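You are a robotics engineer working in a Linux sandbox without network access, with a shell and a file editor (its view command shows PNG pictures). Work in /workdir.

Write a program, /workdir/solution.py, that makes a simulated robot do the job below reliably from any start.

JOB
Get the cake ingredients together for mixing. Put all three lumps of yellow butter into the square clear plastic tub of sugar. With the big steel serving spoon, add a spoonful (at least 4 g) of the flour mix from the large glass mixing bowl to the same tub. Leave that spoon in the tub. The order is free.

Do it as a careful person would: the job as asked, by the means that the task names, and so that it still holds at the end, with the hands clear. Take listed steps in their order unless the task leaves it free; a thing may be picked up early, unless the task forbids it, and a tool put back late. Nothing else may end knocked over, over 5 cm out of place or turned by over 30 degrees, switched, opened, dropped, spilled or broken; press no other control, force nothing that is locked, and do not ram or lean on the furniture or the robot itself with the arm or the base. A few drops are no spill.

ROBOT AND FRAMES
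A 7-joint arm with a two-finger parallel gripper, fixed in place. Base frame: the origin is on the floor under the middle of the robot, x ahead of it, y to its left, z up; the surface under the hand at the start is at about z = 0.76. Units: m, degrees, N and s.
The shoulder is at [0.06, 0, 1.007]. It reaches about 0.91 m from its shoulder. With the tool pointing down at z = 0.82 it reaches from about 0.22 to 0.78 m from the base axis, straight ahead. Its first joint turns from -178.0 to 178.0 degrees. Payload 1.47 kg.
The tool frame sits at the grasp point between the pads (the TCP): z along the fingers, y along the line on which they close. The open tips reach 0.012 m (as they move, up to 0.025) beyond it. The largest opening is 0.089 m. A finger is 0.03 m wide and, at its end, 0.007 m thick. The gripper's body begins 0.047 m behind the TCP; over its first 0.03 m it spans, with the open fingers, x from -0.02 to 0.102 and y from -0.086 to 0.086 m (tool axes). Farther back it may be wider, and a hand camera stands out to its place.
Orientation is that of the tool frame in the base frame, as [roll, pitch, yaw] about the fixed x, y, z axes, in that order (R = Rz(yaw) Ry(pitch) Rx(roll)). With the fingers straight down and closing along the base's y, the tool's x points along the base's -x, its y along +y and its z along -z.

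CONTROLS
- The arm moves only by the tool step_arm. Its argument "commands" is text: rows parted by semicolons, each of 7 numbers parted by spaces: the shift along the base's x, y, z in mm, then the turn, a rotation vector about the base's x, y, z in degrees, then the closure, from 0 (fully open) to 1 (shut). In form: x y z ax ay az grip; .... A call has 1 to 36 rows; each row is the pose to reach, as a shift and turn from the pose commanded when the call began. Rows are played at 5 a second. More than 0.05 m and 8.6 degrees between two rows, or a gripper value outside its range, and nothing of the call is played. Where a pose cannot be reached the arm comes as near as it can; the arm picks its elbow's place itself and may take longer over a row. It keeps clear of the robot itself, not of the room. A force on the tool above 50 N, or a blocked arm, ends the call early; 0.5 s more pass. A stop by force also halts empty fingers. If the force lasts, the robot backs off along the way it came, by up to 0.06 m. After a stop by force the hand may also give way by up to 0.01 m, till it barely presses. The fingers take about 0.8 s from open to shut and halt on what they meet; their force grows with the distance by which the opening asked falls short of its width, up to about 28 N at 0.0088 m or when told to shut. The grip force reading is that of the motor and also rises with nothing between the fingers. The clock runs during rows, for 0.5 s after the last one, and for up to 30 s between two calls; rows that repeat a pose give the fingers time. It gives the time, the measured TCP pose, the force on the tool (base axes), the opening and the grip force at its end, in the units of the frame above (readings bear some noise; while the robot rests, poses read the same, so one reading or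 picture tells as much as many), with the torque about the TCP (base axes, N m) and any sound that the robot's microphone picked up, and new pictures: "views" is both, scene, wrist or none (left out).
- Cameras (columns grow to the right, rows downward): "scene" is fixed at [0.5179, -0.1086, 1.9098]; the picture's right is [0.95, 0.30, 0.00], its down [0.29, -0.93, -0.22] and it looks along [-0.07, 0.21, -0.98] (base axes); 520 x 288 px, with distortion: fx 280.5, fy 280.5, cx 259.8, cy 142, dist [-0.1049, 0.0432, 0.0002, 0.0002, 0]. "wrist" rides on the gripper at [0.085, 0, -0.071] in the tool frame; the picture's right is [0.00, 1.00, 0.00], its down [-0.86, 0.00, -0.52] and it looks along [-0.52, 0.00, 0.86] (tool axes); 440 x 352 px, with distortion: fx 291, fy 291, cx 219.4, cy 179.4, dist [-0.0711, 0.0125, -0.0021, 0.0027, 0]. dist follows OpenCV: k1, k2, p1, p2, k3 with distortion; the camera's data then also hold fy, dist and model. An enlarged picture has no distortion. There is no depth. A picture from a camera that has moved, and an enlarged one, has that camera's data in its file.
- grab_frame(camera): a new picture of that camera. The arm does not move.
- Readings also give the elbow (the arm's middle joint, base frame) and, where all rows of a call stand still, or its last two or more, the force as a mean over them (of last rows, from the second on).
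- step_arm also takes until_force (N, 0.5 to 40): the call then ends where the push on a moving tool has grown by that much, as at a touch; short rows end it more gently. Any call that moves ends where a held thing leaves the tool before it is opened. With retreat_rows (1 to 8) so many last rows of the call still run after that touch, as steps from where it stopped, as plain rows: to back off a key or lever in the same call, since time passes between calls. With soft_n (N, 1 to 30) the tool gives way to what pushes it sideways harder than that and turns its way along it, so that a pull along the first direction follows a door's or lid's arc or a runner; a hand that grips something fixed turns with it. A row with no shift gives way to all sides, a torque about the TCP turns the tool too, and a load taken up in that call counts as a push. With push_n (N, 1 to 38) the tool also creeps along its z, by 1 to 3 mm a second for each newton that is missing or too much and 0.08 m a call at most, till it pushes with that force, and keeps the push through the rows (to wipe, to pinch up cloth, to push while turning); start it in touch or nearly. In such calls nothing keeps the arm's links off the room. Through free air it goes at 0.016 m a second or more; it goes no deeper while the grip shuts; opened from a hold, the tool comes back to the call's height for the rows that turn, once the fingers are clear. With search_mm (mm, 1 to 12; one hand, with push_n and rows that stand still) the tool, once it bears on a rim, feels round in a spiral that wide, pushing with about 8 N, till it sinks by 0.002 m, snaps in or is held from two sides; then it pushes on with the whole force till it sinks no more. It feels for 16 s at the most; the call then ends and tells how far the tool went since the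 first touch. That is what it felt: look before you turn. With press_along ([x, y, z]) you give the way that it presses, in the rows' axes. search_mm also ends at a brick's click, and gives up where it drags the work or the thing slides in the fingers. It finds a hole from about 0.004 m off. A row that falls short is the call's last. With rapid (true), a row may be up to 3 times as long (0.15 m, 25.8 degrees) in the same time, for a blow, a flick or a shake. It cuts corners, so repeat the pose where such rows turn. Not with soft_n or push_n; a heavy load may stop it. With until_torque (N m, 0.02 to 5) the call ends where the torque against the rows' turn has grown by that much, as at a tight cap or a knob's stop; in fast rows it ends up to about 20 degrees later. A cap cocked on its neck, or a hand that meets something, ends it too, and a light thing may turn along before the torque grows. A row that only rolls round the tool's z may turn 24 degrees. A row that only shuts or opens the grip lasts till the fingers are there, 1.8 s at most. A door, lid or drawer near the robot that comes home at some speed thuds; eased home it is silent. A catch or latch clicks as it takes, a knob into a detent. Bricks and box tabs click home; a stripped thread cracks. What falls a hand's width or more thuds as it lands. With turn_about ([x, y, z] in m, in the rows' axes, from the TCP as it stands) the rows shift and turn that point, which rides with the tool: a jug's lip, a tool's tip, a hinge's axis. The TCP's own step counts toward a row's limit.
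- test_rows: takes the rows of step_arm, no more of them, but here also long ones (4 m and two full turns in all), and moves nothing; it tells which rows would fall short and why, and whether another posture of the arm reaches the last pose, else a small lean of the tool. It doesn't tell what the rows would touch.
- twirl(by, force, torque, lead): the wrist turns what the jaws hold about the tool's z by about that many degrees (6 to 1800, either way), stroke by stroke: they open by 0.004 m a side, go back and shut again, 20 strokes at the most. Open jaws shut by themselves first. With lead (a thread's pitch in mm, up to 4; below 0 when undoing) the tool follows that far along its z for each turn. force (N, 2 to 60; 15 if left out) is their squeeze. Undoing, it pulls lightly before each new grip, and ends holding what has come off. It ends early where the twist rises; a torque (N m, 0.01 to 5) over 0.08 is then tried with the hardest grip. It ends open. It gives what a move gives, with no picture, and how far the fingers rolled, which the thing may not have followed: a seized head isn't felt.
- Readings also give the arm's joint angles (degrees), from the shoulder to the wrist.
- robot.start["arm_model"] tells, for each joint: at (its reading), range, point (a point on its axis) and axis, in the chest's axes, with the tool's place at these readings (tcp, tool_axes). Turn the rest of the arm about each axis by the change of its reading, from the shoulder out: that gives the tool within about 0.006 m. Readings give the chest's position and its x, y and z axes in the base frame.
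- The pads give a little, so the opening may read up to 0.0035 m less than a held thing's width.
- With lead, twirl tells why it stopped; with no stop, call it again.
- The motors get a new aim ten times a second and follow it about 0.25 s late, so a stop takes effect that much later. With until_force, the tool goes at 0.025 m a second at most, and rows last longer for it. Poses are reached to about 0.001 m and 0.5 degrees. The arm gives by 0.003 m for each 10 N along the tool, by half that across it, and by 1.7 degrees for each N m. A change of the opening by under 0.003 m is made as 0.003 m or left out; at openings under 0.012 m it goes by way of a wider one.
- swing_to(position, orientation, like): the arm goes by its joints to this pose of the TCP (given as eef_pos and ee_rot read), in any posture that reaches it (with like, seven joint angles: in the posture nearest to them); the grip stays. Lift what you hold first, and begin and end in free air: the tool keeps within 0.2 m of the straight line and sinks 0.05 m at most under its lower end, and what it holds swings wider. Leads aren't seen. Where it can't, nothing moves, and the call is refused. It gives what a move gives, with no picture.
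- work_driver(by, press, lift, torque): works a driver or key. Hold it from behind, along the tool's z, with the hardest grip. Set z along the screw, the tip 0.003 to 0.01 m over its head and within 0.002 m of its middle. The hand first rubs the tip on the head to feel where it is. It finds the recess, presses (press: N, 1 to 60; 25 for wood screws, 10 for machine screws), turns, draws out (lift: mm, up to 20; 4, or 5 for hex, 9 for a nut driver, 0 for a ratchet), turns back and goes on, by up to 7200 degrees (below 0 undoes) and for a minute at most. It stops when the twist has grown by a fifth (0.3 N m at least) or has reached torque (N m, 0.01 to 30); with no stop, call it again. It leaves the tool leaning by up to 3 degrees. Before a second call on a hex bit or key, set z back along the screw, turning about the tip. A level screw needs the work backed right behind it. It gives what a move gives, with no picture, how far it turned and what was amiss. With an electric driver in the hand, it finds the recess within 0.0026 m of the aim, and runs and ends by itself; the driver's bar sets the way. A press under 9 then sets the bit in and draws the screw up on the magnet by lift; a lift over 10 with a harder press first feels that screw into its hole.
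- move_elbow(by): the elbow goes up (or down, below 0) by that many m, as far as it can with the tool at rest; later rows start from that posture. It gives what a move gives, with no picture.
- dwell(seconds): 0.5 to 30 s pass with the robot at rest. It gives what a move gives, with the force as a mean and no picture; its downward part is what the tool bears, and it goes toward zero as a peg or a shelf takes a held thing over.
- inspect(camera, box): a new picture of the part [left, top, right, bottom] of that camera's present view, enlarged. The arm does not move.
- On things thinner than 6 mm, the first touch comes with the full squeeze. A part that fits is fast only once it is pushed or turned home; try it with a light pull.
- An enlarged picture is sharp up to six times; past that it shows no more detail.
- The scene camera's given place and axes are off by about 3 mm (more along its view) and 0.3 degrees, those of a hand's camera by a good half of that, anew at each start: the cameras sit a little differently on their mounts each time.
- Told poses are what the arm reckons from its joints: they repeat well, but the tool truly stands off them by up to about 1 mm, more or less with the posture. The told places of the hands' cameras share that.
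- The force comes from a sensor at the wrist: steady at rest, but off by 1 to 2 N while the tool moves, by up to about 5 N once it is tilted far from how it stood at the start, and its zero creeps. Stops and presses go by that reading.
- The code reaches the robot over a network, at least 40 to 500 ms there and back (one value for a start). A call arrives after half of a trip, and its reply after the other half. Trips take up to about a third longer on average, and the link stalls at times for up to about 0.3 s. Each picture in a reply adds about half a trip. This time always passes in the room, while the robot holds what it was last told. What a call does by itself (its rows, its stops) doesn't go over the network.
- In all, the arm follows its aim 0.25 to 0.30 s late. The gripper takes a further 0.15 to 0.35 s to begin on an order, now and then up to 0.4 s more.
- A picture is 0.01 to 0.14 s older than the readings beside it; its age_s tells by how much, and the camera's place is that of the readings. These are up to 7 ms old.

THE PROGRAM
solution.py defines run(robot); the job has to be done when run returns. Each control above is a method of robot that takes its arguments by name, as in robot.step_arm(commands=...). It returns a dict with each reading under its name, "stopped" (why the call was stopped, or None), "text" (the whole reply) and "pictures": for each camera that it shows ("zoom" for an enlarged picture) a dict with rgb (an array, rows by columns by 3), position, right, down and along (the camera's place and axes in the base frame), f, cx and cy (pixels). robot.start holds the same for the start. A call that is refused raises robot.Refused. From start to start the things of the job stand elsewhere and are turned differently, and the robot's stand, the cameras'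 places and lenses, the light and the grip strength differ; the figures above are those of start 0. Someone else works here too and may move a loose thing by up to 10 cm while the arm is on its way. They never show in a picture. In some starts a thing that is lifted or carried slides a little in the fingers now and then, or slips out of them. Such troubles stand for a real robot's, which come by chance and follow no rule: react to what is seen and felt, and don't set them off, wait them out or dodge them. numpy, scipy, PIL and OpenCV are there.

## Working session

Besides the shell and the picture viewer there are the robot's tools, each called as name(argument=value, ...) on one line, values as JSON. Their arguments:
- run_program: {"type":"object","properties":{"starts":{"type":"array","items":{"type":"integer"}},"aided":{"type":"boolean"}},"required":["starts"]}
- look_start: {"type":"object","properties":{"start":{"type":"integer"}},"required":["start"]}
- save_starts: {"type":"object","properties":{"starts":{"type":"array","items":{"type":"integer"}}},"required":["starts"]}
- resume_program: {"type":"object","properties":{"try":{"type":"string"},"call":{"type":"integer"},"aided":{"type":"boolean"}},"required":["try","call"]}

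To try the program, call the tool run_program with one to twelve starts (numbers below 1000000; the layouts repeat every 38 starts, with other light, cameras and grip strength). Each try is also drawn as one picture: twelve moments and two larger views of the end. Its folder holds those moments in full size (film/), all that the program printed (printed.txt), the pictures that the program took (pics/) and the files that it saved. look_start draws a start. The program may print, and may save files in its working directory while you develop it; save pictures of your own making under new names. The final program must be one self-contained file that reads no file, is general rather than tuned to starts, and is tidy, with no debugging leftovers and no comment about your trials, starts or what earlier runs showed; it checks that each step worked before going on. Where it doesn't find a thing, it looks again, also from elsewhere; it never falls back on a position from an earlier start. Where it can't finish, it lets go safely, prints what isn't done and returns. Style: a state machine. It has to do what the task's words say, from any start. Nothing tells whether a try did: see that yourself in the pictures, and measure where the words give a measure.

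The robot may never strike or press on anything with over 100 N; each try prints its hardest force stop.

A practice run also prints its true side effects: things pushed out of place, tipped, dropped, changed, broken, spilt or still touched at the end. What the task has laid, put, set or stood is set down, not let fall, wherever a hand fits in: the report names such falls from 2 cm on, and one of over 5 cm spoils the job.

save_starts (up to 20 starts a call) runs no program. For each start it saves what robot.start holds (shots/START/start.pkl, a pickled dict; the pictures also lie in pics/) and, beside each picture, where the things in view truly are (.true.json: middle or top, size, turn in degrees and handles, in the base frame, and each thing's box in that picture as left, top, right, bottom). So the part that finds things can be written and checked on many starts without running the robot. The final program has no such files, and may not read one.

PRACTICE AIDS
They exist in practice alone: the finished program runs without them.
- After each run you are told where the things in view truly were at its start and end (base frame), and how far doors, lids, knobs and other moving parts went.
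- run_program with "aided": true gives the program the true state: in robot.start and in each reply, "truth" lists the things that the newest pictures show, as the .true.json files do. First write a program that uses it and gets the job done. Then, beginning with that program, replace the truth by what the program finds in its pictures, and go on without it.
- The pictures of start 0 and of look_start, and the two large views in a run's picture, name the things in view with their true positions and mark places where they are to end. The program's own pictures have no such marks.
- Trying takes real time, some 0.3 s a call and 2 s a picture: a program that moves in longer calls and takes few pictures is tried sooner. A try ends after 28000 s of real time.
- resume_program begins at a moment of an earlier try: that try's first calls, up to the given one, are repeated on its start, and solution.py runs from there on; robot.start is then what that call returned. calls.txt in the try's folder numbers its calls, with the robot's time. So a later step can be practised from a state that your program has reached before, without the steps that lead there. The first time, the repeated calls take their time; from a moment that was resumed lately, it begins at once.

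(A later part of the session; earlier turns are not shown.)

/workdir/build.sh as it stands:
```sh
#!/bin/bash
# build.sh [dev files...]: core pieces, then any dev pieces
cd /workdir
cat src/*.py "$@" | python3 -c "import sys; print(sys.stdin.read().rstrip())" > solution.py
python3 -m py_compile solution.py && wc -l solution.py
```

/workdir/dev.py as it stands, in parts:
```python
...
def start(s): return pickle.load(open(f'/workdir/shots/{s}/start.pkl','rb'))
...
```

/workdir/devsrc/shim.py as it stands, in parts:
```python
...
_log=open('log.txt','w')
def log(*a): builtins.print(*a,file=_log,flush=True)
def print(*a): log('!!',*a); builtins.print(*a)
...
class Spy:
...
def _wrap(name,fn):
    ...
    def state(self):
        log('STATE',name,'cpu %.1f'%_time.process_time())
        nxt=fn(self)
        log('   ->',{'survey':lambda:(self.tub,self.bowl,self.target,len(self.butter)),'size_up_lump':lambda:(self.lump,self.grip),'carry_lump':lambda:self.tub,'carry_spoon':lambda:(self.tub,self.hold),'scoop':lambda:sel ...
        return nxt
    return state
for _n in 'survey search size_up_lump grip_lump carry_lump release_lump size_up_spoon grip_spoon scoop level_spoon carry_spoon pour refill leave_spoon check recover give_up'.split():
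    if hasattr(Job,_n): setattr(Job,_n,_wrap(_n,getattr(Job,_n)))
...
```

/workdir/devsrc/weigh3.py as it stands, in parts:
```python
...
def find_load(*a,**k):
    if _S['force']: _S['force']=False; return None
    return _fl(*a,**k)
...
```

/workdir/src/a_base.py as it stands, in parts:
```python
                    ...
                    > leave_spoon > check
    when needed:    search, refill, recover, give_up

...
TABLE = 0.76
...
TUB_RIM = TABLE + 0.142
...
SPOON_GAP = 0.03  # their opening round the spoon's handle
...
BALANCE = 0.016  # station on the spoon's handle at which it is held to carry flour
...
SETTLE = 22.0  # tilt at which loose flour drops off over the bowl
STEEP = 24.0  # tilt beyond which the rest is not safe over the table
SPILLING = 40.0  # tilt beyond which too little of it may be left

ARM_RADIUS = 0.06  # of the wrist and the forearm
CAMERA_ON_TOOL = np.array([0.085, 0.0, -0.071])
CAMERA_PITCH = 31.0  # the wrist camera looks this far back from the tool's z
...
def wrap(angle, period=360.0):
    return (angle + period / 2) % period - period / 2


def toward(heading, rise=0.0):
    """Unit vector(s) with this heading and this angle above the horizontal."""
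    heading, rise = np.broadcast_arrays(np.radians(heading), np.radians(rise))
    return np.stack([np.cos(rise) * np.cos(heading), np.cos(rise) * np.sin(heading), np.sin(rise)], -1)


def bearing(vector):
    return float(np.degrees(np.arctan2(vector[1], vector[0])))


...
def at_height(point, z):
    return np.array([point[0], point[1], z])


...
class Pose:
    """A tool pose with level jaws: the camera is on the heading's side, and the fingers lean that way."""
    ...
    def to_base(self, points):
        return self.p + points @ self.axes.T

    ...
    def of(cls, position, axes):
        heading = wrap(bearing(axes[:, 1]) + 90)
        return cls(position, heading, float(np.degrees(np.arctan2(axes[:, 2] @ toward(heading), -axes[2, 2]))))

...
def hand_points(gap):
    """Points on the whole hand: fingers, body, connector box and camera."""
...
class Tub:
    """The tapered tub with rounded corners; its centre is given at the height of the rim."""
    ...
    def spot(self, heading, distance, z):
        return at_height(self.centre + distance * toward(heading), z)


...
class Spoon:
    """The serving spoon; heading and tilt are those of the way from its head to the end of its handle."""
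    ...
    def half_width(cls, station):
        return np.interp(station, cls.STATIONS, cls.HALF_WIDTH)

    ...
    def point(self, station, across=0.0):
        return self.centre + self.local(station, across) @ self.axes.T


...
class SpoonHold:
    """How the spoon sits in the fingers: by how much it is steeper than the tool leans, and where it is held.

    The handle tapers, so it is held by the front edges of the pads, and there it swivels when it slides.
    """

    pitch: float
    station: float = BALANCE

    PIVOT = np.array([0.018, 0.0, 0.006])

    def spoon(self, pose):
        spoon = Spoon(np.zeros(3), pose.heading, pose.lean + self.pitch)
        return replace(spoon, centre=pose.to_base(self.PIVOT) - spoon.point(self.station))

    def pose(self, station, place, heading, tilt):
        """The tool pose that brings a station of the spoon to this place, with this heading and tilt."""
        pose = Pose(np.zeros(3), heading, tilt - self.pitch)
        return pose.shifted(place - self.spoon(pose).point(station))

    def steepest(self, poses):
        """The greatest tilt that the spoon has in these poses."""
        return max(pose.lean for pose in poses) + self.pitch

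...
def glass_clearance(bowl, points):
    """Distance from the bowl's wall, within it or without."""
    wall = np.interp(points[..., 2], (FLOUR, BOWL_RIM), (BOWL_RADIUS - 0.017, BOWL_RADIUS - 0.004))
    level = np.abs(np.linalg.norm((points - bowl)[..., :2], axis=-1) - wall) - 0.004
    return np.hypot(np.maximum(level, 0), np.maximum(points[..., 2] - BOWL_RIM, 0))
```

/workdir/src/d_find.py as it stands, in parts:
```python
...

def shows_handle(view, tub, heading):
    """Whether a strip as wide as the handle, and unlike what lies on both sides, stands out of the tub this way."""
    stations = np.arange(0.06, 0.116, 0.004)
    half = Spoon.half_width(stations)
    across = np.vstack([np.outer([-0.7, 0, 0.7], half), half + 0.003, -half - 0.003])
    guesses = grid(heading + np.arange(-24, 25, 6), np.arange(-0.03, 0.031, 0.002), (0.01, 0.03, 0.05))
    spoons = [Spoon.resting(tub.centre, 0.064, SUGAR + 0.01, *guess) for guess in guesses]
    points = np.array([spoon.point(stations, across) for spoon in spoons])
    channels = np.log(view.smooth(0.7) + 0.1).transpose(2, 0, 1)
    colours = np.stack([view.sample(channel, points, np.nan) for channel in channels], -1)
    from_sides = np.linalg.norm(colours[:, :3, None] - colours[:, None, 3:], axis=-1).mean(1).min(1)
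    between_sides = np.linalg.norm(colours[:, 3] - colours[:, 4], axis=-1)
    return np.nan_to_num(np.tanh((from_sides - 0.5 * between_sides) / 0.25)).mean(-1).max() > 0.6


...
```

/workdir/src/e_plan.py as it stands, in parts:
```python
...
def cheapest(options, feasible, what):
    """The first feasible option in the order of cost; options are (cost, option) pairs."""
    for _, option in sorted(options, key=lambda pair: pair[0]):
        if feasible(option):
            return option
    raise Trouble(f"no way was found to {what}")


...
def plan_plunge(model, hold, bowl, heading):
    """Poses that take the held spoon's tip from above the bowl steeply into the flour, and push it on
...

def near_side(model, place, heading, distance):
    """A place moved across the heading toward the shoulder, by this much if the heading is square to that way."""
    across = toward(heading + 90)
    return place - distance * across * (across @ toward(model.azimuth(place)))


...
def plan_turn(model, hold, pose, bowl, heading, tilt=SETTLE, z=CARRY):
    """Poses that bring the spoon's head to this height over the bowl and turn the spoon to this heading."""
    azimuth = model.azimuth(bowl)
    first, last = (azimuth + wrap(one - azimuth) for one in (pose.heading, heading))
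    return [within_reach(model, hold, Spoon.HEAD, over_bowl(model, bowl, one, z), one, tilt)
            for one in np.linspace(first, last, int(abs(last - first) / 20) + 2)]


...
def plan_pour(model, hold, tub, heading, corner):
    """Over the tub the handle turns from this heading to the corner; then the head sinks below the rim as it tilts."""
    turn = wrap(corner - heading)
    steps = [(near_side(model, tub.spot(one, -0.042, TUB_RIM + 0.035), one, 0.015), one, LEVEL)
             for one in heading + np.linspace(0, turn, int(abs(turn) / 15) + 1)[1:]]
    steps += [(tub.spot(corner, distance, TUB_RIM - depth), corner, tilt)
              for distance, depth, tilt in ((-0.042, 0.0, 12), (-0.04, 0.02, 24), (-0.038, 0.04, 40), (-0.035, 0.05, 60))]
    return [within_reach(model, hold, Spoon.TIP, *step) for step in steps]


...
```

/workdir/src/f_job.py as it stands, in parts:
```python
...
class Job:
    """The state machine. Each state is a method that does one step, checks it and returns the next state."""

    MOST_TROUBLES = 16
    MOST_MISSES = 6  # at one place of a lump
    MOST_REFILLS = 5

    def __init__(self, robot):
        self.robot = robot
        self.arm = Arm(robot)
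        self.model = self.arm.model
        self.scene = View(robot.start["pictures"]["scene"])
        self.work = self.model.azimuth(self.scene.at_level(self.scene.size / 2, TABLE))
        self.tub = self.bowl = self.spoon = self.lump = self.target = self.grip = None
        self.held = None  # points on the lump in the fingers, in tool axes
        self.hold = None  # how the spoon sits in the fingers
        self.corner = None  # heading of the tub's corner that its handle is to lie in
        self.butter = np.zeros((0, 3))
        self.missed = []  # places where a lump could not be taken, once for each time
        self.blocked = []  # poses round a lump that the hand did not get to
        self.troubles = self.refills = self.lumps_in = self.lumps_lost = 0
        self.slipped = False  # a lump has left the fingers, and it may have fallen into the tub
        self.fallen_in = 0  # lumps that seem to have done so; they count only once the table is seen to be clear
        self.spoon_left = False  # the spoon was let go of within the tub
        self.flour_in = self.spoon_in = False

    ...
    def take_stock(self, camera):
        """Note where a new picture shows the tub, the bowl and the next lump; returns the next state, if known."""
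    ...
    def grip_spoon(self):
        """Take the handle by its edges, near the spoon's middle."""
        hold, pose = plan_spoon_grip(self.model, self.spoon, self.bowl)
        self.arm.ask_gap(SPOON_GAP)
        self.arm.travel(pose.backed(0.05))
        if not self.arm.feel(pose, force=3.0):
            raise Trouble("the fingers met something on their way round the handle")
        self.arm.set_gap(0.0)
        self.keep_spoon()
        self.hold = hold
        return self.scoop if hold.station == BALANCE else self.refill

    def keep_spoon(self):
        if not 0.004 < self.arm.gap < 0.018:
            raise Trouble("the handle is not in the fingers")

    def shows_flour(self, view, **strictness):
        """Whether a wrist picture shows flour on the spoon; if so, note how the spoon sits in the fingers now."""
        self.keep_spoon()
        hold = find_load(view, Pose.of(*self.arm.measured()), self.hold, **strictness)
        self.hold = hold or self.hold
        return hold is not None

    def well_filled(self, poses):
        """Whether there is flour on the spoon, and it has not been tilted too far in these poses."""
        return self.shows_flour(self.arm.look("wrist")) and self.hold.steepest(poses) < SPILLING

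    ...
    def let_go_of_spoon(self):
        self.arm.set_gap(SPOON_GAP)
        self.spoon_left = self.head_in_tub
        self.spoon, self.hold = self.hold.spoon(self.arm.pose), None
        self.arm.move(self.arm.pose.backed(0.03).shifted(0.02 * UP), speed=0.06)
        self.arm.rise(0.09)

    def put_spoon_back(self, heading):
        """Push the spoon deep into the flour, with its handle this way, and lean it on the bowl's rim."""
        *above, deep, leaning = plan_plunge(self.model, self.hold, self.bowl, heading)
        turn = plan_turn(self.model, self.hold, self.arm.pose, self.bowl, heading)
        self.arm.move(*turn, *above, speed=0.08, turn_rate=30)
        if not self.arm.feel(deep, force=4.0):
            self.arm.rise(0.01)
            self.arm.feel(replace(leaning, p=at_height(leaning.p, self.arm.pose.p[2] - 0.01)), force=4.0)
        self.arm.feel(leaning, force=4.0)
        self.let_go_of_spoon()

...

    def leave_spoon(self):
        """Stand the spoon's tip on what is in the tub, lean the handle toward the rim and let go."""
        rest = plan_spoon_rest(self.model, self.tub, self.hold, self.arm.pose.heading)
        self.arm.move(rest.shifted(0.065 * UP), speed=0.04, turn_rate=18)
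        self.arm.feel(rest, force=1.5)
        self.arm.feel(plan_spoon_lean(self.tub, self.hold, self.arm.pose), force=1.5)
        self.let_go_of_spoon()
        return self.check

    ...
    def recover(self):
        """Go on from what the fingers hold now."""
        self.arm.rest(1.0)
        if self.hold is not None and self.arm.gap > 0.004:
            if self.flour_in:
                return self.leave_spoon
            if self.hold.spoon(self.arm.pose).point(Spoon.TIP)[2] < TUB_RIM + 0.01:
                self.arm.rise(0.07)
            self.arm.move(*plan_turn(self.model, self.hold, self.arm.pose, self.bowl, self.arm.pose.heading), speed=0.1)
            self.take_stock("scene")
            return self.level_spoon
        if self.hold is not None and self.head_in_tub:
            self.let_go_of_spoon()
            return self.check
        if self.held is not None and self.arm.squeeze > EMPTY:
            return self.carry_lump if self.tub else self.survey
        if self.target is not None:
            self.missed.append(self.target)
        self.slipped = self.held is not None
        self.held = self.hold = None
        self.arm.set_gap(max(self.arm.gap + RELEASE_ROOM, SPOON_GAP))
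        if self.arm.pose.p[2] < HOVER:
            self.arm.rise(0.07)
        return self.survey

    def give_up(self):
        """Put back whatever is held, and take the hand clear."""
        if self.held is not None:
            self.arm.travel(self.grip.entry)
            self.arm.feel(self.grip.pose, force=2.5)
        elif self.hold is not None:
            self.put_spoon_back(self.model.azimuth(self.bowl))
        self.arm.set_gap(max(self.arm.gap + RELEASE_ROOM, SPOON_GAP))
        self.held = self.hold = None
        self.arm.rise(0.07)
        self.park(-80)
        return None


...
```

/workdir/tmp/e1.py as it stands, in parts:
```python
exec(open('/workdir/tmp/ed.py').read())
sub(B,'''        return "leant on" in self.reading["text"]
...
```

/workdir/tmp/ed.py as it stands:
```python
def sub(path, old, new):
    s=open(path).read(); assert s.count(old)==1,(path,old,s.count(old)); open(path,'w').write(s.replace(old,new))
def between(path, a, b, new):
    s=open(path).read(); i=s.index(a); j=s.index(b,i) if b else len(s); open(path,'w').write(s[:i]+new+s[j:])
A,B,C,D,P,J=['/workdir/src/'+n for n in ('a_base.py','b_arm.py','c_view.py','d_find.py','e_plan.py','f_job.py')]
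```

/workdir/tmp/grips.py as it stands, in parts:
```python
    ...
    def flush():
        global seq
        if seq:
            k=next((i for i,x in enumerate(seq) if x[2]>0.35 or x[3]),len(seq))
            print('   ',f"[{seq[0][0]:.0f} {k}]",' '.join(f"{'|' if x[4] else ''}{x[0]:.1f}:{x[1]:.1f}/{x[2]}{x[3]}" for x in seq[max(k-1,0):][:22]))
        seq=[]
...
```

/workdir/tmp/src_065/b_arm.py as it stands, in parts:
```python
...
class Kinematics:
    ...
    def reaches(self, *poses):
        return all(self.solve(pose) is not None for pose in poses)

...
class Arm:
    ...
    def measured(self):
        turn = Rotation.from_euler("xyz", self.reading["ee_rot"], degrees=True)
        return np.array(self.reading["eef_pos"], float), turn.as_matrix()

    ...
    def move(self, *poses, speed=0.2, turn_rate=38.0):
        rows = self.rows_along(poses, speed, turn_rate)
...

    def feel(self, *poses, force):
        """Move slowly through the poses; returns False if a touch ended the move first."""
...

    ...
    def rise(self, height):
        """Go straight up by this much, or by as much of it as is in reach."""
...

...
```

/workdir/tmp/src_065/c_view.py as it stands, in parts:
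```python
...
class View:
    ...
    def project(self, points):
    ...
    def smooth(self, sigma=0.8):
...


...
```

```bash
cd /workdir; sed -n 248,312p runs/066_start276/log.txt | cut -c1-215; grep -l "pitch [3-9][0-9] " runs/*/log.txt | while read f; do echo $f; grep -B3 "H \[.* pitch [3-9][0-9] " $f | grep -E "H \[|gap" | cut -c1-170 | sed 's/rot.*gap/gap/'; done 2>/dev/null | head -70
```

```text
   -> SpoonHold(pitch=6)
STATE scoop cpu 55.2
  170 step_arm t362.4 p[0.7385, -0.0116, 0.8877] rot[179.9, 0.9, 6.4] F[0.4, -0.2, -1.1] gap 0.0088 sq 23.6 ask 0.0000 q[0, 49, -1, 57, 1, 74, -8] 
  171 grab_frame wrist
     T piece [0.477, 0.194, 0.793] y-32.0 t79 | tub [0.492, 0.192, 0.831] y-125.0 t0 | piece [0.524, 0.204, 0.812] y94.0 t57 | piece [0.497, 0.164, 0.796] y21.0 t55 | spoon [0.741, -0.011, 0.876] y-173.0 t13
     H [ 3.   0.3 12.3] pitch 14 yaw 0 tilt 13 | believed [ 2.7  0.  13.7] SpoonHold(pitch=6)
   -> SpoonHold(pitch=np.float64(11.5))
STATE level_spoon cpu 55.4
  172 step_arm t369.9 p[0.6713, -0.1024, 0.9765] rot[179.9, 9.3, -80.5] F[0.1, 0.0, -1.2] gap 0.0088 sq 24.3 ask 0.0000 q[-4, 35, -14, 68, 17, 83, 62] 
  173 grab_frame wrist
     T piece [0.477, 0.194, 0.793] y-32.0 t79 | tub [0.492, 0.192, 0.831] y-125.0 t0 | piece [0.524, 0.204, 0.812] y94.0 t57 | piece [0.497, 0.164, 0.796] y21.0 t55 | spoon [0.672, -0.106, 0.95] y100.0 t62
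     H [ 8.9  0.2 25.4] pitch 72 yaw 0 tilt 62 | believed [ 3.5  0.  15.1] SpoonHold(pitch=np.float64(11.5))
   -> SpoonHold(pitch=np.float64(11.5))
STATE refill cpu 56.1
  174 step_arm t374.6 p[0.7147, -0.1009, 0.95] rot[-179.9, -40.4, -81.7] F[0.0, 2.5, -0.2] gap 0.0084 sq 23.9 ask 0.0000 q[24, 39, -31, 79, -24, 62, 93] 
  175 step_arm t377.2 p[0.7121, -0.0861, 0.9179] rot[-179.9, -40.3, -81.7] F[0.2, 0.1, -0.6] gap 0.0084 sq 24.1 ask 0.0000 q[26, 41, -30, 81, -24, 60, 96] stopped in row 7: the force on the tool changed by as much a
  176 step_arm t378.7 p[0.7124, -0.0872, 0.9281] rot[179.8, -40.7, -81.5] F[0.5, 0.0, -1.2] gap 0.0084 sq 23.6 ask 0.0000 q[26, 41, -30, 80, -24, 61, 96] 
  177 step_arm t381.1 p[0.7072, -0.0555, 0.9182] rot[180.0, -22.7, -81.7] F[0.5, -0.5, -1.1] gap 0.0084 sq 23.9 ask 0.0000 q[18, 38, -22, 78, -10, 63, 86] 
  178 step_arm t383.2 p[0.7084, -0.055, 0.8979] rot[180.0, -22.6, -81.7] F[0.2, 0.1, 0.2] gap 0.0084 sq 24.4 ask 0.0000 q[18, 39, -22, 80, -10, 61, 87] stopped in row 5: the force on the tool changed by as much as w
  179 step_arm t384.5 p[0.708, -0.0553, 0.8979] rot[180.0, -22.6, -81.7] F[0.4, -0.4, -0.3] gap 0.0304 sq 0.1 ask 0.0300 q[18, 39, -22, 80, -10, 61, 87] 
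  180 step_arm t386.8 p[0.7058, -0.0447, 0.9461] rot[-179.9, -22.6, -81.7] F[0.2, -0.3, -0.6] gap 0.0304 sq 0.1 ask 0.0300 q[19, 36, -22, 76, -10, 67, 86] 
  181 step_arm t389.4 p[0.7058, -0.044, 1.036] rot[-180.0, -23.0, -81.6] F[0.5, -0.4, -0.7] gap 0.0304 sq 0.0 ask 0.0300 q[18, 36, -23, 62, -10, 81, 82] 
   -> 
STATE size_up_spoon cpu 56.2
  182 step_arm t393.1 p[0.7229, -0.0193, 1.0649] rot[179.7, -20.3, -1.6] F[0.2, -0.2, -0.5] gap 0.0888 sq 0.1 ask 0.0888 q[3, 21, -6, 80, 2, 58, -1] 
  183 grab_frame wrist
     T piece [0.477, 0.194, 0.793] y-32.0 t79 | tub [0.492, 0.192, 0.831] y-125.0 t0 | piece [0.524, 0.204, 0.812] y94.0 t57 | piece [0.497, 0.164, 0.796] y21.0 t55 | spoon [0.713, -0.097, 0.846] y98.0 t37
   -> (array([ 0.702, -0.018,  0.866]), Spoon(centre=array([ 0.71 , -0.094,  0.843]), heading=np.float64(277.7174244146706), tilt=np.float64(39.55632817927627)))
STATE grip_spoon cpu 57.3
  184 step_arm t398.7 p[0.7043, -0.0573, 0.8947] rot[-179.9, -33.8, -82.5] F[0.4, 0.0, -0.5] gap 0.0304 sq 0.1 ask 0.0300 q[23, 40, -24, 82, -22, 60, 97] 
  185 step_arm t401.7 p[0.7077, -0.0826, 0.8569] rot[-179.9, -33.7, -82.5] F[0.2, 0.5, -0.4] gap 0.0304 sq 0.0 ask 0.0300 q[20, 43, -24, 84, -21, 55, 97] stopped in row 9: the force on the tool changed by as much as
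!! grip_spoon: the fingers met something on their way round the handle
STATE recover cpu 57.3
  186 dwell t403.4 p[0.7077, -0.0825, 0.8568] rot[-179.9, -33.7, -82.5] F[0.27, 0.03, -0.19] M[0.0, 0.0, -0.03] gap 0.0304 sq 0.1 q[20, 43, -24, 84, -21, 54, 97] 
  187 step_arm t404.8 p[0.7081, -0.0818, 0.8572] rot[-179.8, -33.7, -82.4] F[1.3, 1.2, -0.6] gap 0.0413 sq 0.0 ask 0.0414 q[20, 43, -24, 84, -21, 54, 97] 
  188 step_arm t407.1 p[0.7072, -0.0829, 0.9272] rot[-179.8, -33.7, -82.5] F[0.2, -0.3, -0.3] gap 0.0413 sq 0.1 ask 0.0414 q[21, 38, -25, 80, -21, 62, 93] 
   -> 
STATE survey cpu 57.4
  189 step_arm t411.8 p[0.2956, -0.3477, 1.1004] rot[-179.9, -10.2, -55.8] F[0.3, -0.3, -0.6] gap 0.0413 sq 0.0 ask 0.0414 q[-2, -28, -41, 117, -21, 76, 18] 
  190 swing_to t413.8 p[0.296, -0.3474, 1.1] rot[179.8, -10.0, -55.7] F[0.1, -0.3, -0.4] gap 0.0413 sq 0.1 q[-54, -19, -2, 117, -1, 72, 1] 
  191 grab_frame scene
     T piece [0.477, 0.194, 0.793] y-33.0 t79 | tub [0.492, 0.192, 0.831] y-125.0 t0 | piece [0.524, 0.204, 0.811] y94.0 t57 | piece [0.497, 0.164, 0.796] y21.0 t55 | spoon [0.712, -0.096, 0.846] y98.0 t37
  192 inspect scene
     T piece [0.477, 0.194, 0.793] y-33.0 t79 | tub [0.492, 0.192, 0.831] y-125.0 t0 | piece [0.524, 0.204, 0.811] y94.0 t57 | piece [0.497, 0.164, 0.796] y21.0 t55 | spoon [0.712, -0.096, 0.846] y98.0 t37
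   -> (Tub(centre=array([0.495, 0.19 , 0.902]), yaw=np.float64(-35.354270513147725)), array([ 0.702, -0.018,  0.866]), None, 199)
STATE size_up_spoon cpu 59.6
  193 step_arm t421.0 p[0.7238, -0.0181, 1.0653] rot[-179.7, -20.0, -1.8] F[0.0, 0.0, -0.3] gap 0.0888 sq 0.0 ask 0.0888 q[-20, 23, 24, 79, -11, 60, 6] 
  194 swing_to t422.4 p[0.7239, -0.0181, 1.0652] rot[-180.0, -20.1, -1.6] F[0.0, -0.1, -0.5] gap 0.0888 sq 0.1 q[-1, 22, 0, 79, 0, 59, 0] 
  195 grab_frame wrist
     T piece [0.477, 0.194, 0.793] y-33.0 t79 | tub [0.492, 0.192, 0.831] y-125.0 t0 | piece [0.524, 0.204, 0.811] y94.0 t57 | piece [0.497, 0.164, 0.796] y21.0 t55 | spoon [0.712, -0.096, 0.846] y98.0 t37
   -> (array([ 0.702, -0.018,  0.866]), Spoon(centre=array([ 0.709, -0.092,  0.842]), heading=np.float64(276.9724857945037), tilt=np.float64(38.83084784795226)))
STATE grip_spoon cpu 60.5
  196 step_arm t427.9 p[0.7041, -0.0557, 0.8937] rot[179.9, -32.7, -83.0] F[0.3, -0.3, -0.3] gap 0.03 sq 0.0 ask 0.0300 q[19, 39, -19, 81, -24, 62, 98] 
  197 step_arm t431.0 p[0.7079, -0.0818, 0.8516] rot[180.0, -32.7, -82.9] F[0.7, 0.8, -0.2] gap 0.03 sq 0.2 ask 0.0300 q[17, 43, -20, 83, -24, 56, 99] 
  198 step_arm t432.6 p[0.7078, -0.0825, 0.8516] rot[180.0, -32.7, -83.0] F[0.6, -0.6, 0.0] gap 0.0088 sq 23.7 ask 0.0000 q[16, 43, -20, 83, -24, 55, 99] 
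   -> SpoonHold(pitch=6)
STATE scoop cpu 60.6
  199 step_arm t437.0 p[0.7083, -0.0845, 0.888] rot[-180.0, 1.0, -83.1] F[0.4, -0.4, -1.1] gap 0.0088 sq 24.0 ask 0.0000 q[-5, 41, -5, 71, 4, 68, 73] 
  200 grab_frame wrist
     T piece [0.477, 0.194, 0.793] y-33.0 t79 | tub [0.492, 0.192, 0.831] y-125.0 t0 | piece [0.524, 0.204, 0.811] y94.0 t57 | piece [0.497, 0.164, 0.796] y21.0 t55 | spoon [0.709, -0.091, 0.877] y97.0 t7
     H [ 7.4  0.2 11.2] pitch 8 yaw 0 tilt 7 | believed [ 2.7  0.  13.7] SpoonHold(pitch=6)
   -> SpoonHold(pitch=np.float64(6.5))
STATE level_spoon cpu 60.9
  201 step_arm t441.6 p[0.6715, -0.101, 0.9749] rot[-180.0, 4.7, -80.5] F[0.5, -0.3, -1.1] gap 0.0088 sq 24.1 ask 0.0000 q[-7, 32, -6, 71, 8, 78, 67] 
  202 grab_frame wrist
runs/020_start17/log.txt
  10 step_arm t20.8 p[0.7098, -0.0562, 0.8866] gap 0.0092 sq 22.4 ask 0.0000 q[-4, 44, 0, 66, 0, 73, -11] 
     H [-6.3 -0.1 34.2] pitch 44 yaw 0 tilt 41 | believed [-8.4  0.  14.8] SpoonHold(pitch=12.0)
  14 step_arm t32.7 p[0.7047, -0.0597, 0.8874] gap 0.0092 sq 23.0 ask 0.0000 q[-4, 42, -1, 69, 0, 72, -12] 
     H [-6.3  0.  41.3] pitch 44 yaw 0 tilt 41 | believed [-8.4  0.  14.8] SpoonHold(pitch=12.0)
  16 step_arm t38.7 p[0.6449, 0.033, 0.9777] gap 0.0097 sq 23.0 ask 0.0000 q[7, 33, 6, 70, -22, 89, -55] 
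     H [ 3.2  0.1 47.5] pitch 62 yaw 1 tilt 40 | believed [-5.4  0.  20.7] SpoonHold(pitch=np.float64(24.5))
  20 step_arm t51.5 p[0.7043, -0.0604, 0.8967] gap 0.0088 sq 22.1 ask 0.0000 q[-4, 58, -2, 40, -1, 95, -12] 
     H [ 3.6  0.4 42.3] pitch 58 yaw 0 tilt 46 | believed [-5.4  0.  20.7] SpoonHold(pitch=np.float64(24.5))
  24 step_arm t63.4 p[0.7046, -0.0602, 0.8963] gap 0.0084 sq 23.0 ask 0.0000 q[-4, 59, -2, 37, -1, 96, -12] 
     H [ 5.4  0.6 40.9] pitch 59 yaw -1 tilt 47 | believed [-5.4  0.  20.7] SpoonHold(pitch=np.float64(24.5))
  26 step_arm t71.5 p[0.5772, -0.1573, 0.9807] gap 0.0088 sq 23.0 ask 0.0000 q[-17, 17, -15, 98, 37, 77, 66] 
     H [10.1 -0.2 41.7] pitch 70 yaw 1 tilt 38 | believed [-2.3  0.  24.6] SpoonHold(pitch=np.float64(34.0))
runs/020_start5/log.txt
  19 step_arm t42.5 p[0.6656, -0.1099, 0.9992] gap 0.0088 sq 27.6 ask 0.0000 q[-10, 33, -9, 68, 18, 84, 70] 
     H [-9.2 -1.  20. ] pitch 30 yaw -0 tilt 17 | believed [-4.5 -0.  22. ] SpoonHold(pitch=np.float64(27.5))
     H [-9.2  0.  20. ] pitch 30 yaw -0 tilt 17 | believed [-4.5 -0.  22. ] SpoonHold(pitch=np.float64(27.5))
  22 step_arm t46.4 p[0.6657, -0.1165, 0.9788] gap 0.0088 sq 27.9 ask 0.0000 q[-17, 37, -6, 64, 27, 89, 65] 
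     H [-9.2 -0.9 21. ] pitch 30 yaw -0 tilt 5 | believed [-4.5  0.  22. ] SpoonHold(pitch=np.float64(27.5))
  24 step_arm t50.1 p[0.5348, 0.1179, 0.9797] gap 0.0088 sq 28.2 ask 0.0000 q[0, 2, 2, 116, 31, 64, 78] 
     H [-10.1  -0.7  20.5] pitch 30 yaw -0 tilt 3 | believed [-3.8 -0.  22.8] SpoonHold(pitch=np.float64(29.5))
  27 step_arm t56.7 p[0.6654, -0.11, 1.0003] gap 0.0088 sq 28.2 ask 0.0000 q[-12, 33, -6, 66, 18, 86, 70] 
     H [-8.8  0.  20.1] pitch 30 yaw -0 tilt 15 | believed [-3.8  0.  22.8] SpoonHold(pitch=np.float64(29.5))
     H [-8.8  0.  20.1] pitch 30 yaw -0 tilt 15 | believed [-3.8  0.  22.8] SpoonHold(pitch=np.float64(29.5))
  30 step_arm t60.4 p[0.666, -0.1172, 0.9796] gap 0.0088 sq 27.8 ask 0.0000 q[-19, 38, -3, 63, 28, 90, 65] 
     H [-8.6 -0.9 19.7] pitch 30 yaw -0 tilt 3 | believed [-3.8 -0.  22.8] SpoonHold(pitch=np.float64(29.5))
  32 step_arm t64.2 p[0.5348, 0.1178, 0.9797] gap 0.0088 sq 28.2 ask 0.0000 q[-2, 2, 4, 116, 31, 64, 78] 
     H [-7.7 -0.6 20.7] pitch 34 yaw -0 tilt 6 | believed [-3.7  0.  23. ] SpoonHold(pitch=np.float64(30.0))
  35 step_arm t70.8 p[0.6653, -0.1105, 1.0007] gap 0.0088 sq 28.2 ask 0.0000 q[-14, 34, -5, 65, 21, 87, 69] 
     H [-7.2  0.1 20.5] pitch 34 yaw -0 tilt 15 | believed [-2.6 -0.  24.2] SpoonHold(pitch=np.float64(33.0))
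     H [-7.2  0.1 20.5] pitch 34 yaw -0 tilt 15 | believed [-2.6 -0.  24.2] SpoonHold(pitch=np.float64(33.0))
  38 step_arm t74.5 p[0.6662, -0.118, 0.9804] gap 0.0088 sq 27.4 ask 0.0000 q[-21, 40, -2, 61, 30, 92, 65] 
     H [-6.8 -0.8 20.9] pitch 34 yaw -0 tilt 3 | believed [-2.6 -0.  24.2] SpoonHold(pitch=np.float64(33.0))
  40 step_arm t78.2 p[0.5351, 0.1169, 0.9804] gap 0.0088 sq 28.1 ask 0.0000 q[-4, 2, 6, 116, 34, 65, 75] 
     H [-7.3 -0.6 21.2] pitch 34 yaw -0 tilt 3 | believed [-2.6 -0.  24.2] SpoonHold(pitch=np.float64(33.0))
  43 step_arm t84.7 p[0.6653, -0.1105, 1.0008] gap 0.0088 sq 28.5 ask 0.0000 q[-15, 34, -4, 65, 20, 87, 70] 
     H [-7.3  0.2 20.3] pitch 34 yaw -0 tilt 15 | believed [-2.8 -0.  24. ] SpoonHold(pitch=np.float64(32.5))
     H [-7.3  0.2 20.3] pitch 34 yaw -0 tilt 15 | believed [-2.8 -0.  24. ] SpoonHold(pitch=np.float64(32.5))
  46 step_arm t88.5 p[0.6661, -0.1174, 0.9807] gap 0.0088 sq 28.4 ask 0.0000 q[-22, 40, -1, 61, 28, 91, 66] 
     H [-6.9 -0.9 20.7] pitch 35 yaw -0 tilt 4 | believed [-2.8  0.  24. ] SpoonHold(pitch=np.float64(32.5))
  48 step_arm t92.3 p[0.5346, 0.1169, 0.9799] gap 0.0088 sq 27.2 ask 0.0000 q[-6, 2, 7, 117, 34, 65, 75] 
     H [-7.3 -0.6 21.2] pitch 34 yaw -0 tilt 3 | believed [-2.6  0.  24.2] SpoonHold(pitch=np.float64(33.0))
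  51 step_arm t99.1 p[0.6658, -0.1104, 1.0009] gap 0.0088 sq 27.9 ask 0.0000 q[-16, 34, -2, 65, 19, 87, 70] 
     H [-5.7 -0.9 21.9] pitch 38 yaw -0 tilt 19 | believed [-2.8 -0.  24. ] SpoonHold(pitch=np.float64(32.5))
     H [-5.7 -0.9 21.9] pitch 38 yaw -0 tilt 19 | believed [-2.8 -0.  24. ] SpoonHold(pitch=np.float64(32.5))
  54 step_arm t102.6 p[0.6658, -0.1177, 0.9808] gap 0.0088 sq 28.1 ask 0.0000 q[-22, 40, 1, 61, 28, 91, 65] 
     H [-6.4 -0.8 21.6] pitch 38 yaw -0 tilt 7 | believed [-2.8 -0.  24. ] SpoonHold(pitch=np.float64(32.5))
  58 step_arm t118.1 p[0.7449, -0.0137, 0.9274] gap 0.0088 sq 27.9 ask 0.0000 q[-4, 56, 8, 38, -7, 88, -5] 
     H [-5.5  0.  21.5] pitch 37 yaw -0 tilt 35 | believed [-2.8 -0.  24. ] SpoonHold(pitch=np.float64(32.5))
  62 step_arm t131.2 p[0.7447, -0.0128, 0.9276] gap 0.0088 sq 27.5 ask 0.0000 q[-4, 56, 7, 39, -6, 88, -5] 
     H [-4.3 -0.9 22.4] pitch 40 yaw -0 tilt 38 | believed [-2.8 -0.  24. ] SpoonHold(pitch=np.float64(32.5))
  66 step_arm t144.2 p[0.7449, -0.0137, 0.927] gap 0.0088 sq 27.8 ask 0.0000 q[-3, 56, 6, 38, -5, 88, -6] 
     H [-4.4  0.1 23.5] pitch 40 yaw -0 tilt 38 | believed [-2.8 -0.  24. ] SpoonHold(pitch=np.float64(32.5))
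runs/030_start125/log.txt
  131 step_arm t280.4 p[0.6552, -0.1361, 0.9765] gap 0.0089 sq 28.2 ask 0.0000 q[-8, 36, -12, 66, 13, 86, 38] 
     H [ 4.2 -0.5 30.1] pitch 66 yaw -1 tilt 57 | believed [ 3.4  0.  15. ] SpoonHold(pitch=np.float64(11.0))
runs/066_start276/log.txt
  172 step_arm t369.9 p[0.6713, -0.1024, 0.9765] gap 0.0088 sq 24.3 ask 0.0000 q[-4, 35, -14, 68, 17, 83, 62] 
     H [ 8.9  0.2 25.4] pitch 72 yaw 0 tilt 62 | believed [ 3.5  0.  15.1] SpoonHold(pitch=np.float64(11.5))
runs/067_start283/log.txt
  61 step_arm t114.6 p[0.6785, -0.0706, 0.8874] gap 0.0087 sq 27.9 ask 0.0000 q[0, 35, -10, 82, 6, 64, -8] 
     H [-1.8  0.7 15.4] pitch 44 yaw 0 tilt 43 | believed [ 2.7 -0.  13.7] SpoonHold(pitch=np.float64(6.0), station=np.float64(0.016))
```

```bash
cd /workdir; cp -r src tmp/src_before_swivel; python - <<'E'
exec(open('tmp/ed.py').read())
sub(D,'''def shows_handle(view, tub, heading):''','''def find_swivel(view, pose, hold):
    """The hold, or a steeper one if the spoon has swivelled far down in the fingers.

    Its handle then stands close before the camera, so that its edges show far apart, or it has passed out of view.
    """
    logs = np.log(view.smooth() + 0.1)
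    across, along = (np.linalg.norm(cv2.Sobel(logs, -1, *order), axis=-1) / 8 for order in ((1, 0), (0, 1)))
    upright = np.tanh((across - along) / 0.03)
    rows, stations = np.arange(0, 0.48 * view.size[1], 2), np.arange(0.12, 0, -0.002)

    def edge_fit(pitch, side):
        edge = view.project(replace(hold, pitch=pitch).spoon(pose).point(stations, side * Spoon.half_width(stations)))
        columns = np.interp(rows, edge[:, 1], edge[:, 0]) + np.arange(-14, 15)[:, None]
        on_edge = ndimage.map_coordinates(upright, np.broadcast_arrays(rows, columns), order=1)
        return ndimage.maximum_filter1d(on_edge.mean(-1), 3)

    pitches = np.arange(-8.0, 45.0)
    fits = np.array([np.minimum(edge_fit(pitch, -1), edge_fit(pitch, 1)).max() for pitch in pitches])
    pitch = pitches[fits > 0.8 * fits.max()].max() if fits.max() > 0.2 else HANGING
    return replace(hold, pitch=pitch) if pitch >= SWIVELLED else hold


def shows_handle(view, tub, heading):''')
sub(A,'''SPILLING = 40.0  # tilt beyond which too little of it may be left
''','''SPILLING = 40.0  # tilt beyond which too little of it may be left
SWIVELLED = 28.0  # pitch in the fingers from which the spoon can't be pushed through the flour
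HANGING = 65.0  # its pitch when it has swivelled all the way down
''')
sub(A,'''    PIVOT = np.array([0.018, 0.0, 0.006])

''','''    PIVOT = np.array([0.018, 0.0, 0.006])

    @property
    def is_good(self):
        return self.station == BALANCE and self.pitch < SWIVELLED

''')
sub(A,"search, refill, recover, give_up","search, regrip, refill, recover, give_up")
sub(P,'''def near_side(model''','''def plan_lean_back(model, hold, bowl, heading):
    """Poses that slide the tip of a badly held spoon into the flour at the bowl's far side, and that bring its
    handle as near to the rim as the hand allows."""
    hand = hand_points(SPOON_GAP)

    def feasible(pose):
        return pose.lean > -15 and glass_clearance(bowl, pose.to_base(hand)).min() > 0.004 and model.reaches(pose)

    def lowest(distance, height, least):
        tip = at_height(bowl + distance * toward(heading), TABLE + height)
        poses = (hold.pose(Spoon.TIP, tip, heading, tilt) for tilt in range(least, 90, 2))
        return cheapest(enumerate(poses), feasible, "lean the spoon in the bowl")

    return [lowest(-0.04, 0.05, 42), lowest(-0.056, 0.014, 34)]


def near_side(model''')
sub(P,'''    steps += [(tub.spot(corner, distance, TUB_RIM - depth), corner, tilt)
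              for distance, depth, tilt in ((-0.042, 0.0, 12), (-0.04, 0.02, 24), (-0.038, 0.04, 40), (-0.035, 0.05, 60))]
''','''    for distance, depth, tilt in ((-0.042, 0.0, 12), (-0.04, 0.02, 24), (-0.038, 0.04, 40), (-0.035, 0.05, 60)):
        steps.append((tub.spot(corner, distance, TUB_RIM - depth), corner, tilt))
''')
sub(J,'''        return self.scoop if hold.station == BALANCE else self.refill
''','''        return self.scoop if hold.is_good else self.regrip
''')
sub(J,'''        """Whether a wrist picture shows flour on the spoon; if so, note how the spoon sits in the fingers now."""
        self.keep_spoon()
        hold = find_load(view, Pose.of(*self.arm.measured()), self.hold, **strictness)
        self.hold = hold or self.hold
''','''        """Whether a wrist picture shows flour on the spoon; also note how the spoon sits in the fingers now."""
        self.keep_spoon()
        pose = Pose.of(*self.arm.measured())
        hold = find_load(view, pose, self.hold, **strictness)
        self.hold = hold or find_swivel(view, pose, self.hold)
''')
between(J,"    def put_spoon_back","    def leave_spoon",'''    def lean_spoon_back(self):
        leaning = plan_lean_back(self.model, self.hold, self.bowl, self.arm.pose.heading)
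        self.arm.rise(0.02)
        self.arm.feel(*leaning, force=4.0)
        self.let_go_of_spoon()

    def regrip(self):
        """Lean a badly held spoon in the bowl, the way that it points, to take it anew at its balance."""
        self.regrips += 1
        if self.regrips > self.MOST_REGRIPS:
            print("regrip: the spoon does not stay as it is gripped")
            return self.give_up
        self.lean_spoon_back()
        return self.size_up_spoon

    def refill(self):
        """Push the spoon deep into a fresh part of the flour and lean it on the bowl's rim, to take it anew."""
        if not self.hold.is_good:
            return self.regrip
        self.refills += 1
        if self.refills > self.MOST_REFILLS:
            print("refill: no spoonful of flour could be brought to the tub")
            return self.give_up
        azimuth = self.model.azimuth(self.bowl)
        away = -np.sign(wrap(bearing(self.tub.centre - self.bowl) - azimuth))
        heading = azimuth + away * (80 if self.refills % 2 else 10)
        *above, deep, leaning = plan_plunge(self.model, self.hold, self.bowl, heading)
        turn = plan_turn(self.model, self.hold, self.arm.pose, self.bowl, heading)
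        self.arm.move(*turn, *above, speed=0.08, turn_rate=30)
        if not self.arm.feel(deep, force=4.0):
            self.arm.rise(0.01)
            self.arm.feel(replace(leaning, p=at_height(leaning.p, self.arm.pose.p[2] - 0.01)), force=4.0)
        self.arm.feel(leaning, force=4.0)
        self.let_go_of_spoon()
        return self.size_up_spoon

''')
sub(J,"    MOST_REFILLS = 5\n","    MOST_REFILLS = 5\n    MOST_REGRIPS = 8\n")
sub(J,"self.troubles = self.refills = self.lumps_in","self.troubles = self.refills = self.regrips = self.lumps_in")
sub(J,'''            self.put_spoon_back(self.model.azimuth(self.bowl))
''','''            self.bring_spoon_over_bowl()
            self.lean_spoon_back()
''')
sub(J,'''            if self.hold.spoon(self.arm.pose).point(Spoon.TIP)[2] < TUB_RIM + 0.01:
                self.arm.rise(0.07)
            self.arm.move(*plan_turn(self.model, self.hold, self.arm.pose, self.bowl, self.arm.pose.heading), speed=0.1)
            self.take_stock("scene")
            return self.level_spoon
''','''            self.bring_spoon_over_bowl()
            self.take_stock("scene")
            return self.level_spoon if self.hold.is_good else self.regrip
''')
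sub(J,'''    def lean_spoon_back(self):
''','''    def bring_spoon_over_bowl(self):
        if self.hold.spoon(self.arm.pose).point(Spoon.TIP)[2] < TUB_RIM + 0.01:
            self.arm.rise(0.07)
        tilt = max(SETTLE, self.hold.pitch - 15)
        turn = plan_turn(self.model, self.hold, self.arm.pose, self.bowl, self.arm.pose.heading, tilt)
        self.arm.move(*turn, speed=0.1)

    def lean_spoon_back(self):
''')
E
sed -i 's/pour refill leave_spoon/pour regrip refill leave_spoon/' devsrc/shim.py
sed -i "s/'grip_spoon':lambda:self.hold,/'grip_spoon':lambda:self.hold,'regrip':lambda:self.spoon,/" devsrc/shim.py
cat > devsrc/resume_swivel.py <<'E'

def run(robot):
    robot.start['pictures']=dict(robot.start.get('pictures') or {},scene=robot.grab_frame(camera='scene')['pictures']['scene'])
    spy=Spy(robot); job=spy.job=Job(spy)
    job.arm.asked=0.0; job.lumps_in=3; job.hold=SpoonHold(6.0)
    x,y,z=robot.start['eef_pos']
    if x<0.70 and z<0.9: job.tub=Tub(np.array([0.596,0.153,0.902]),17.0); job.bowl=np.array([0.654,-0.068,0.866])
    elif z<0.9: job.tub=Tub(np.array([0.534,0.196,0.902]),-44.6); job.bowl=np.array([0.706,-0.017,0.866])
    else: job.tub=Tub(np.array([0.495,0.19,0.902]),-35.3); job.bowl=np.array([0.702,-0.018,0.866]); job.hold=SpoonHold(11.5)
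    first=[True]; survey=job.survey
    def begin():
        job.survey=survey
        ok=job.well_filled([job.arm.pose]); log('hold',job.hold,ok)
        return job.level_spoon if ok else job.refill
    job.survey=begin
    try: job.run()
    except Exception: traceback.print_exc(file=_log); _log.flush(); builtins.print('CRASH')
E
./build.sh devsrc/shim.py devsrc/resume_swivel.py
```

```text
1865 solution.py
```

resume_program(try="069_start0", call=16, aided=true)

```text
start 0: the program ran to its end; ended at 359 s after 124 calls; force stops 0; side effects: none; picture: runs/071_start0/film.png
truly, at the start (base frame, m): butter piece middle [0.321, 0.377, 0.784], turned 103.0 degrees; clear plastic tub middle [0.593, 0.16, 0.831], turned 107.0 degrees; butter piece middle [0.673, 0.537, 0.789], turned -97.0 degrees; butter piece middle [0.437, 0.208, 0.782], turned -145.0 degrees; steel serving spoon middle [0.702, -0.06, 0.833], turned -173.0 degrees; large glass mixing bowl middle [0.654, -0.067, 0.813], turned -90.0 degrees
truly, at the end (base frame, m): butter piece middle [0.321, 0.377, 0.784], turned 103.0 degrees; clear plastic tub middle [0.593, 0.16, 0.831], turned 107.0 degrees; butter piece middle [0.673, 0.537, 0.789], turned -97.0 degrees; butter piece middle [0.437, 0.208, 0.782], turned -145.0 degrees; steel serving spoon middle [0.702, -0.067, 0.836], turned -179.0 degrees; large glass mixing bowl middle [0.654, -0.067, 0.813], turned -90.0 degrees
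regrip: the spoon does not stay as it is gripped
Not done. Not known to be in the tub: a spoonful of flour, the spoon.
```

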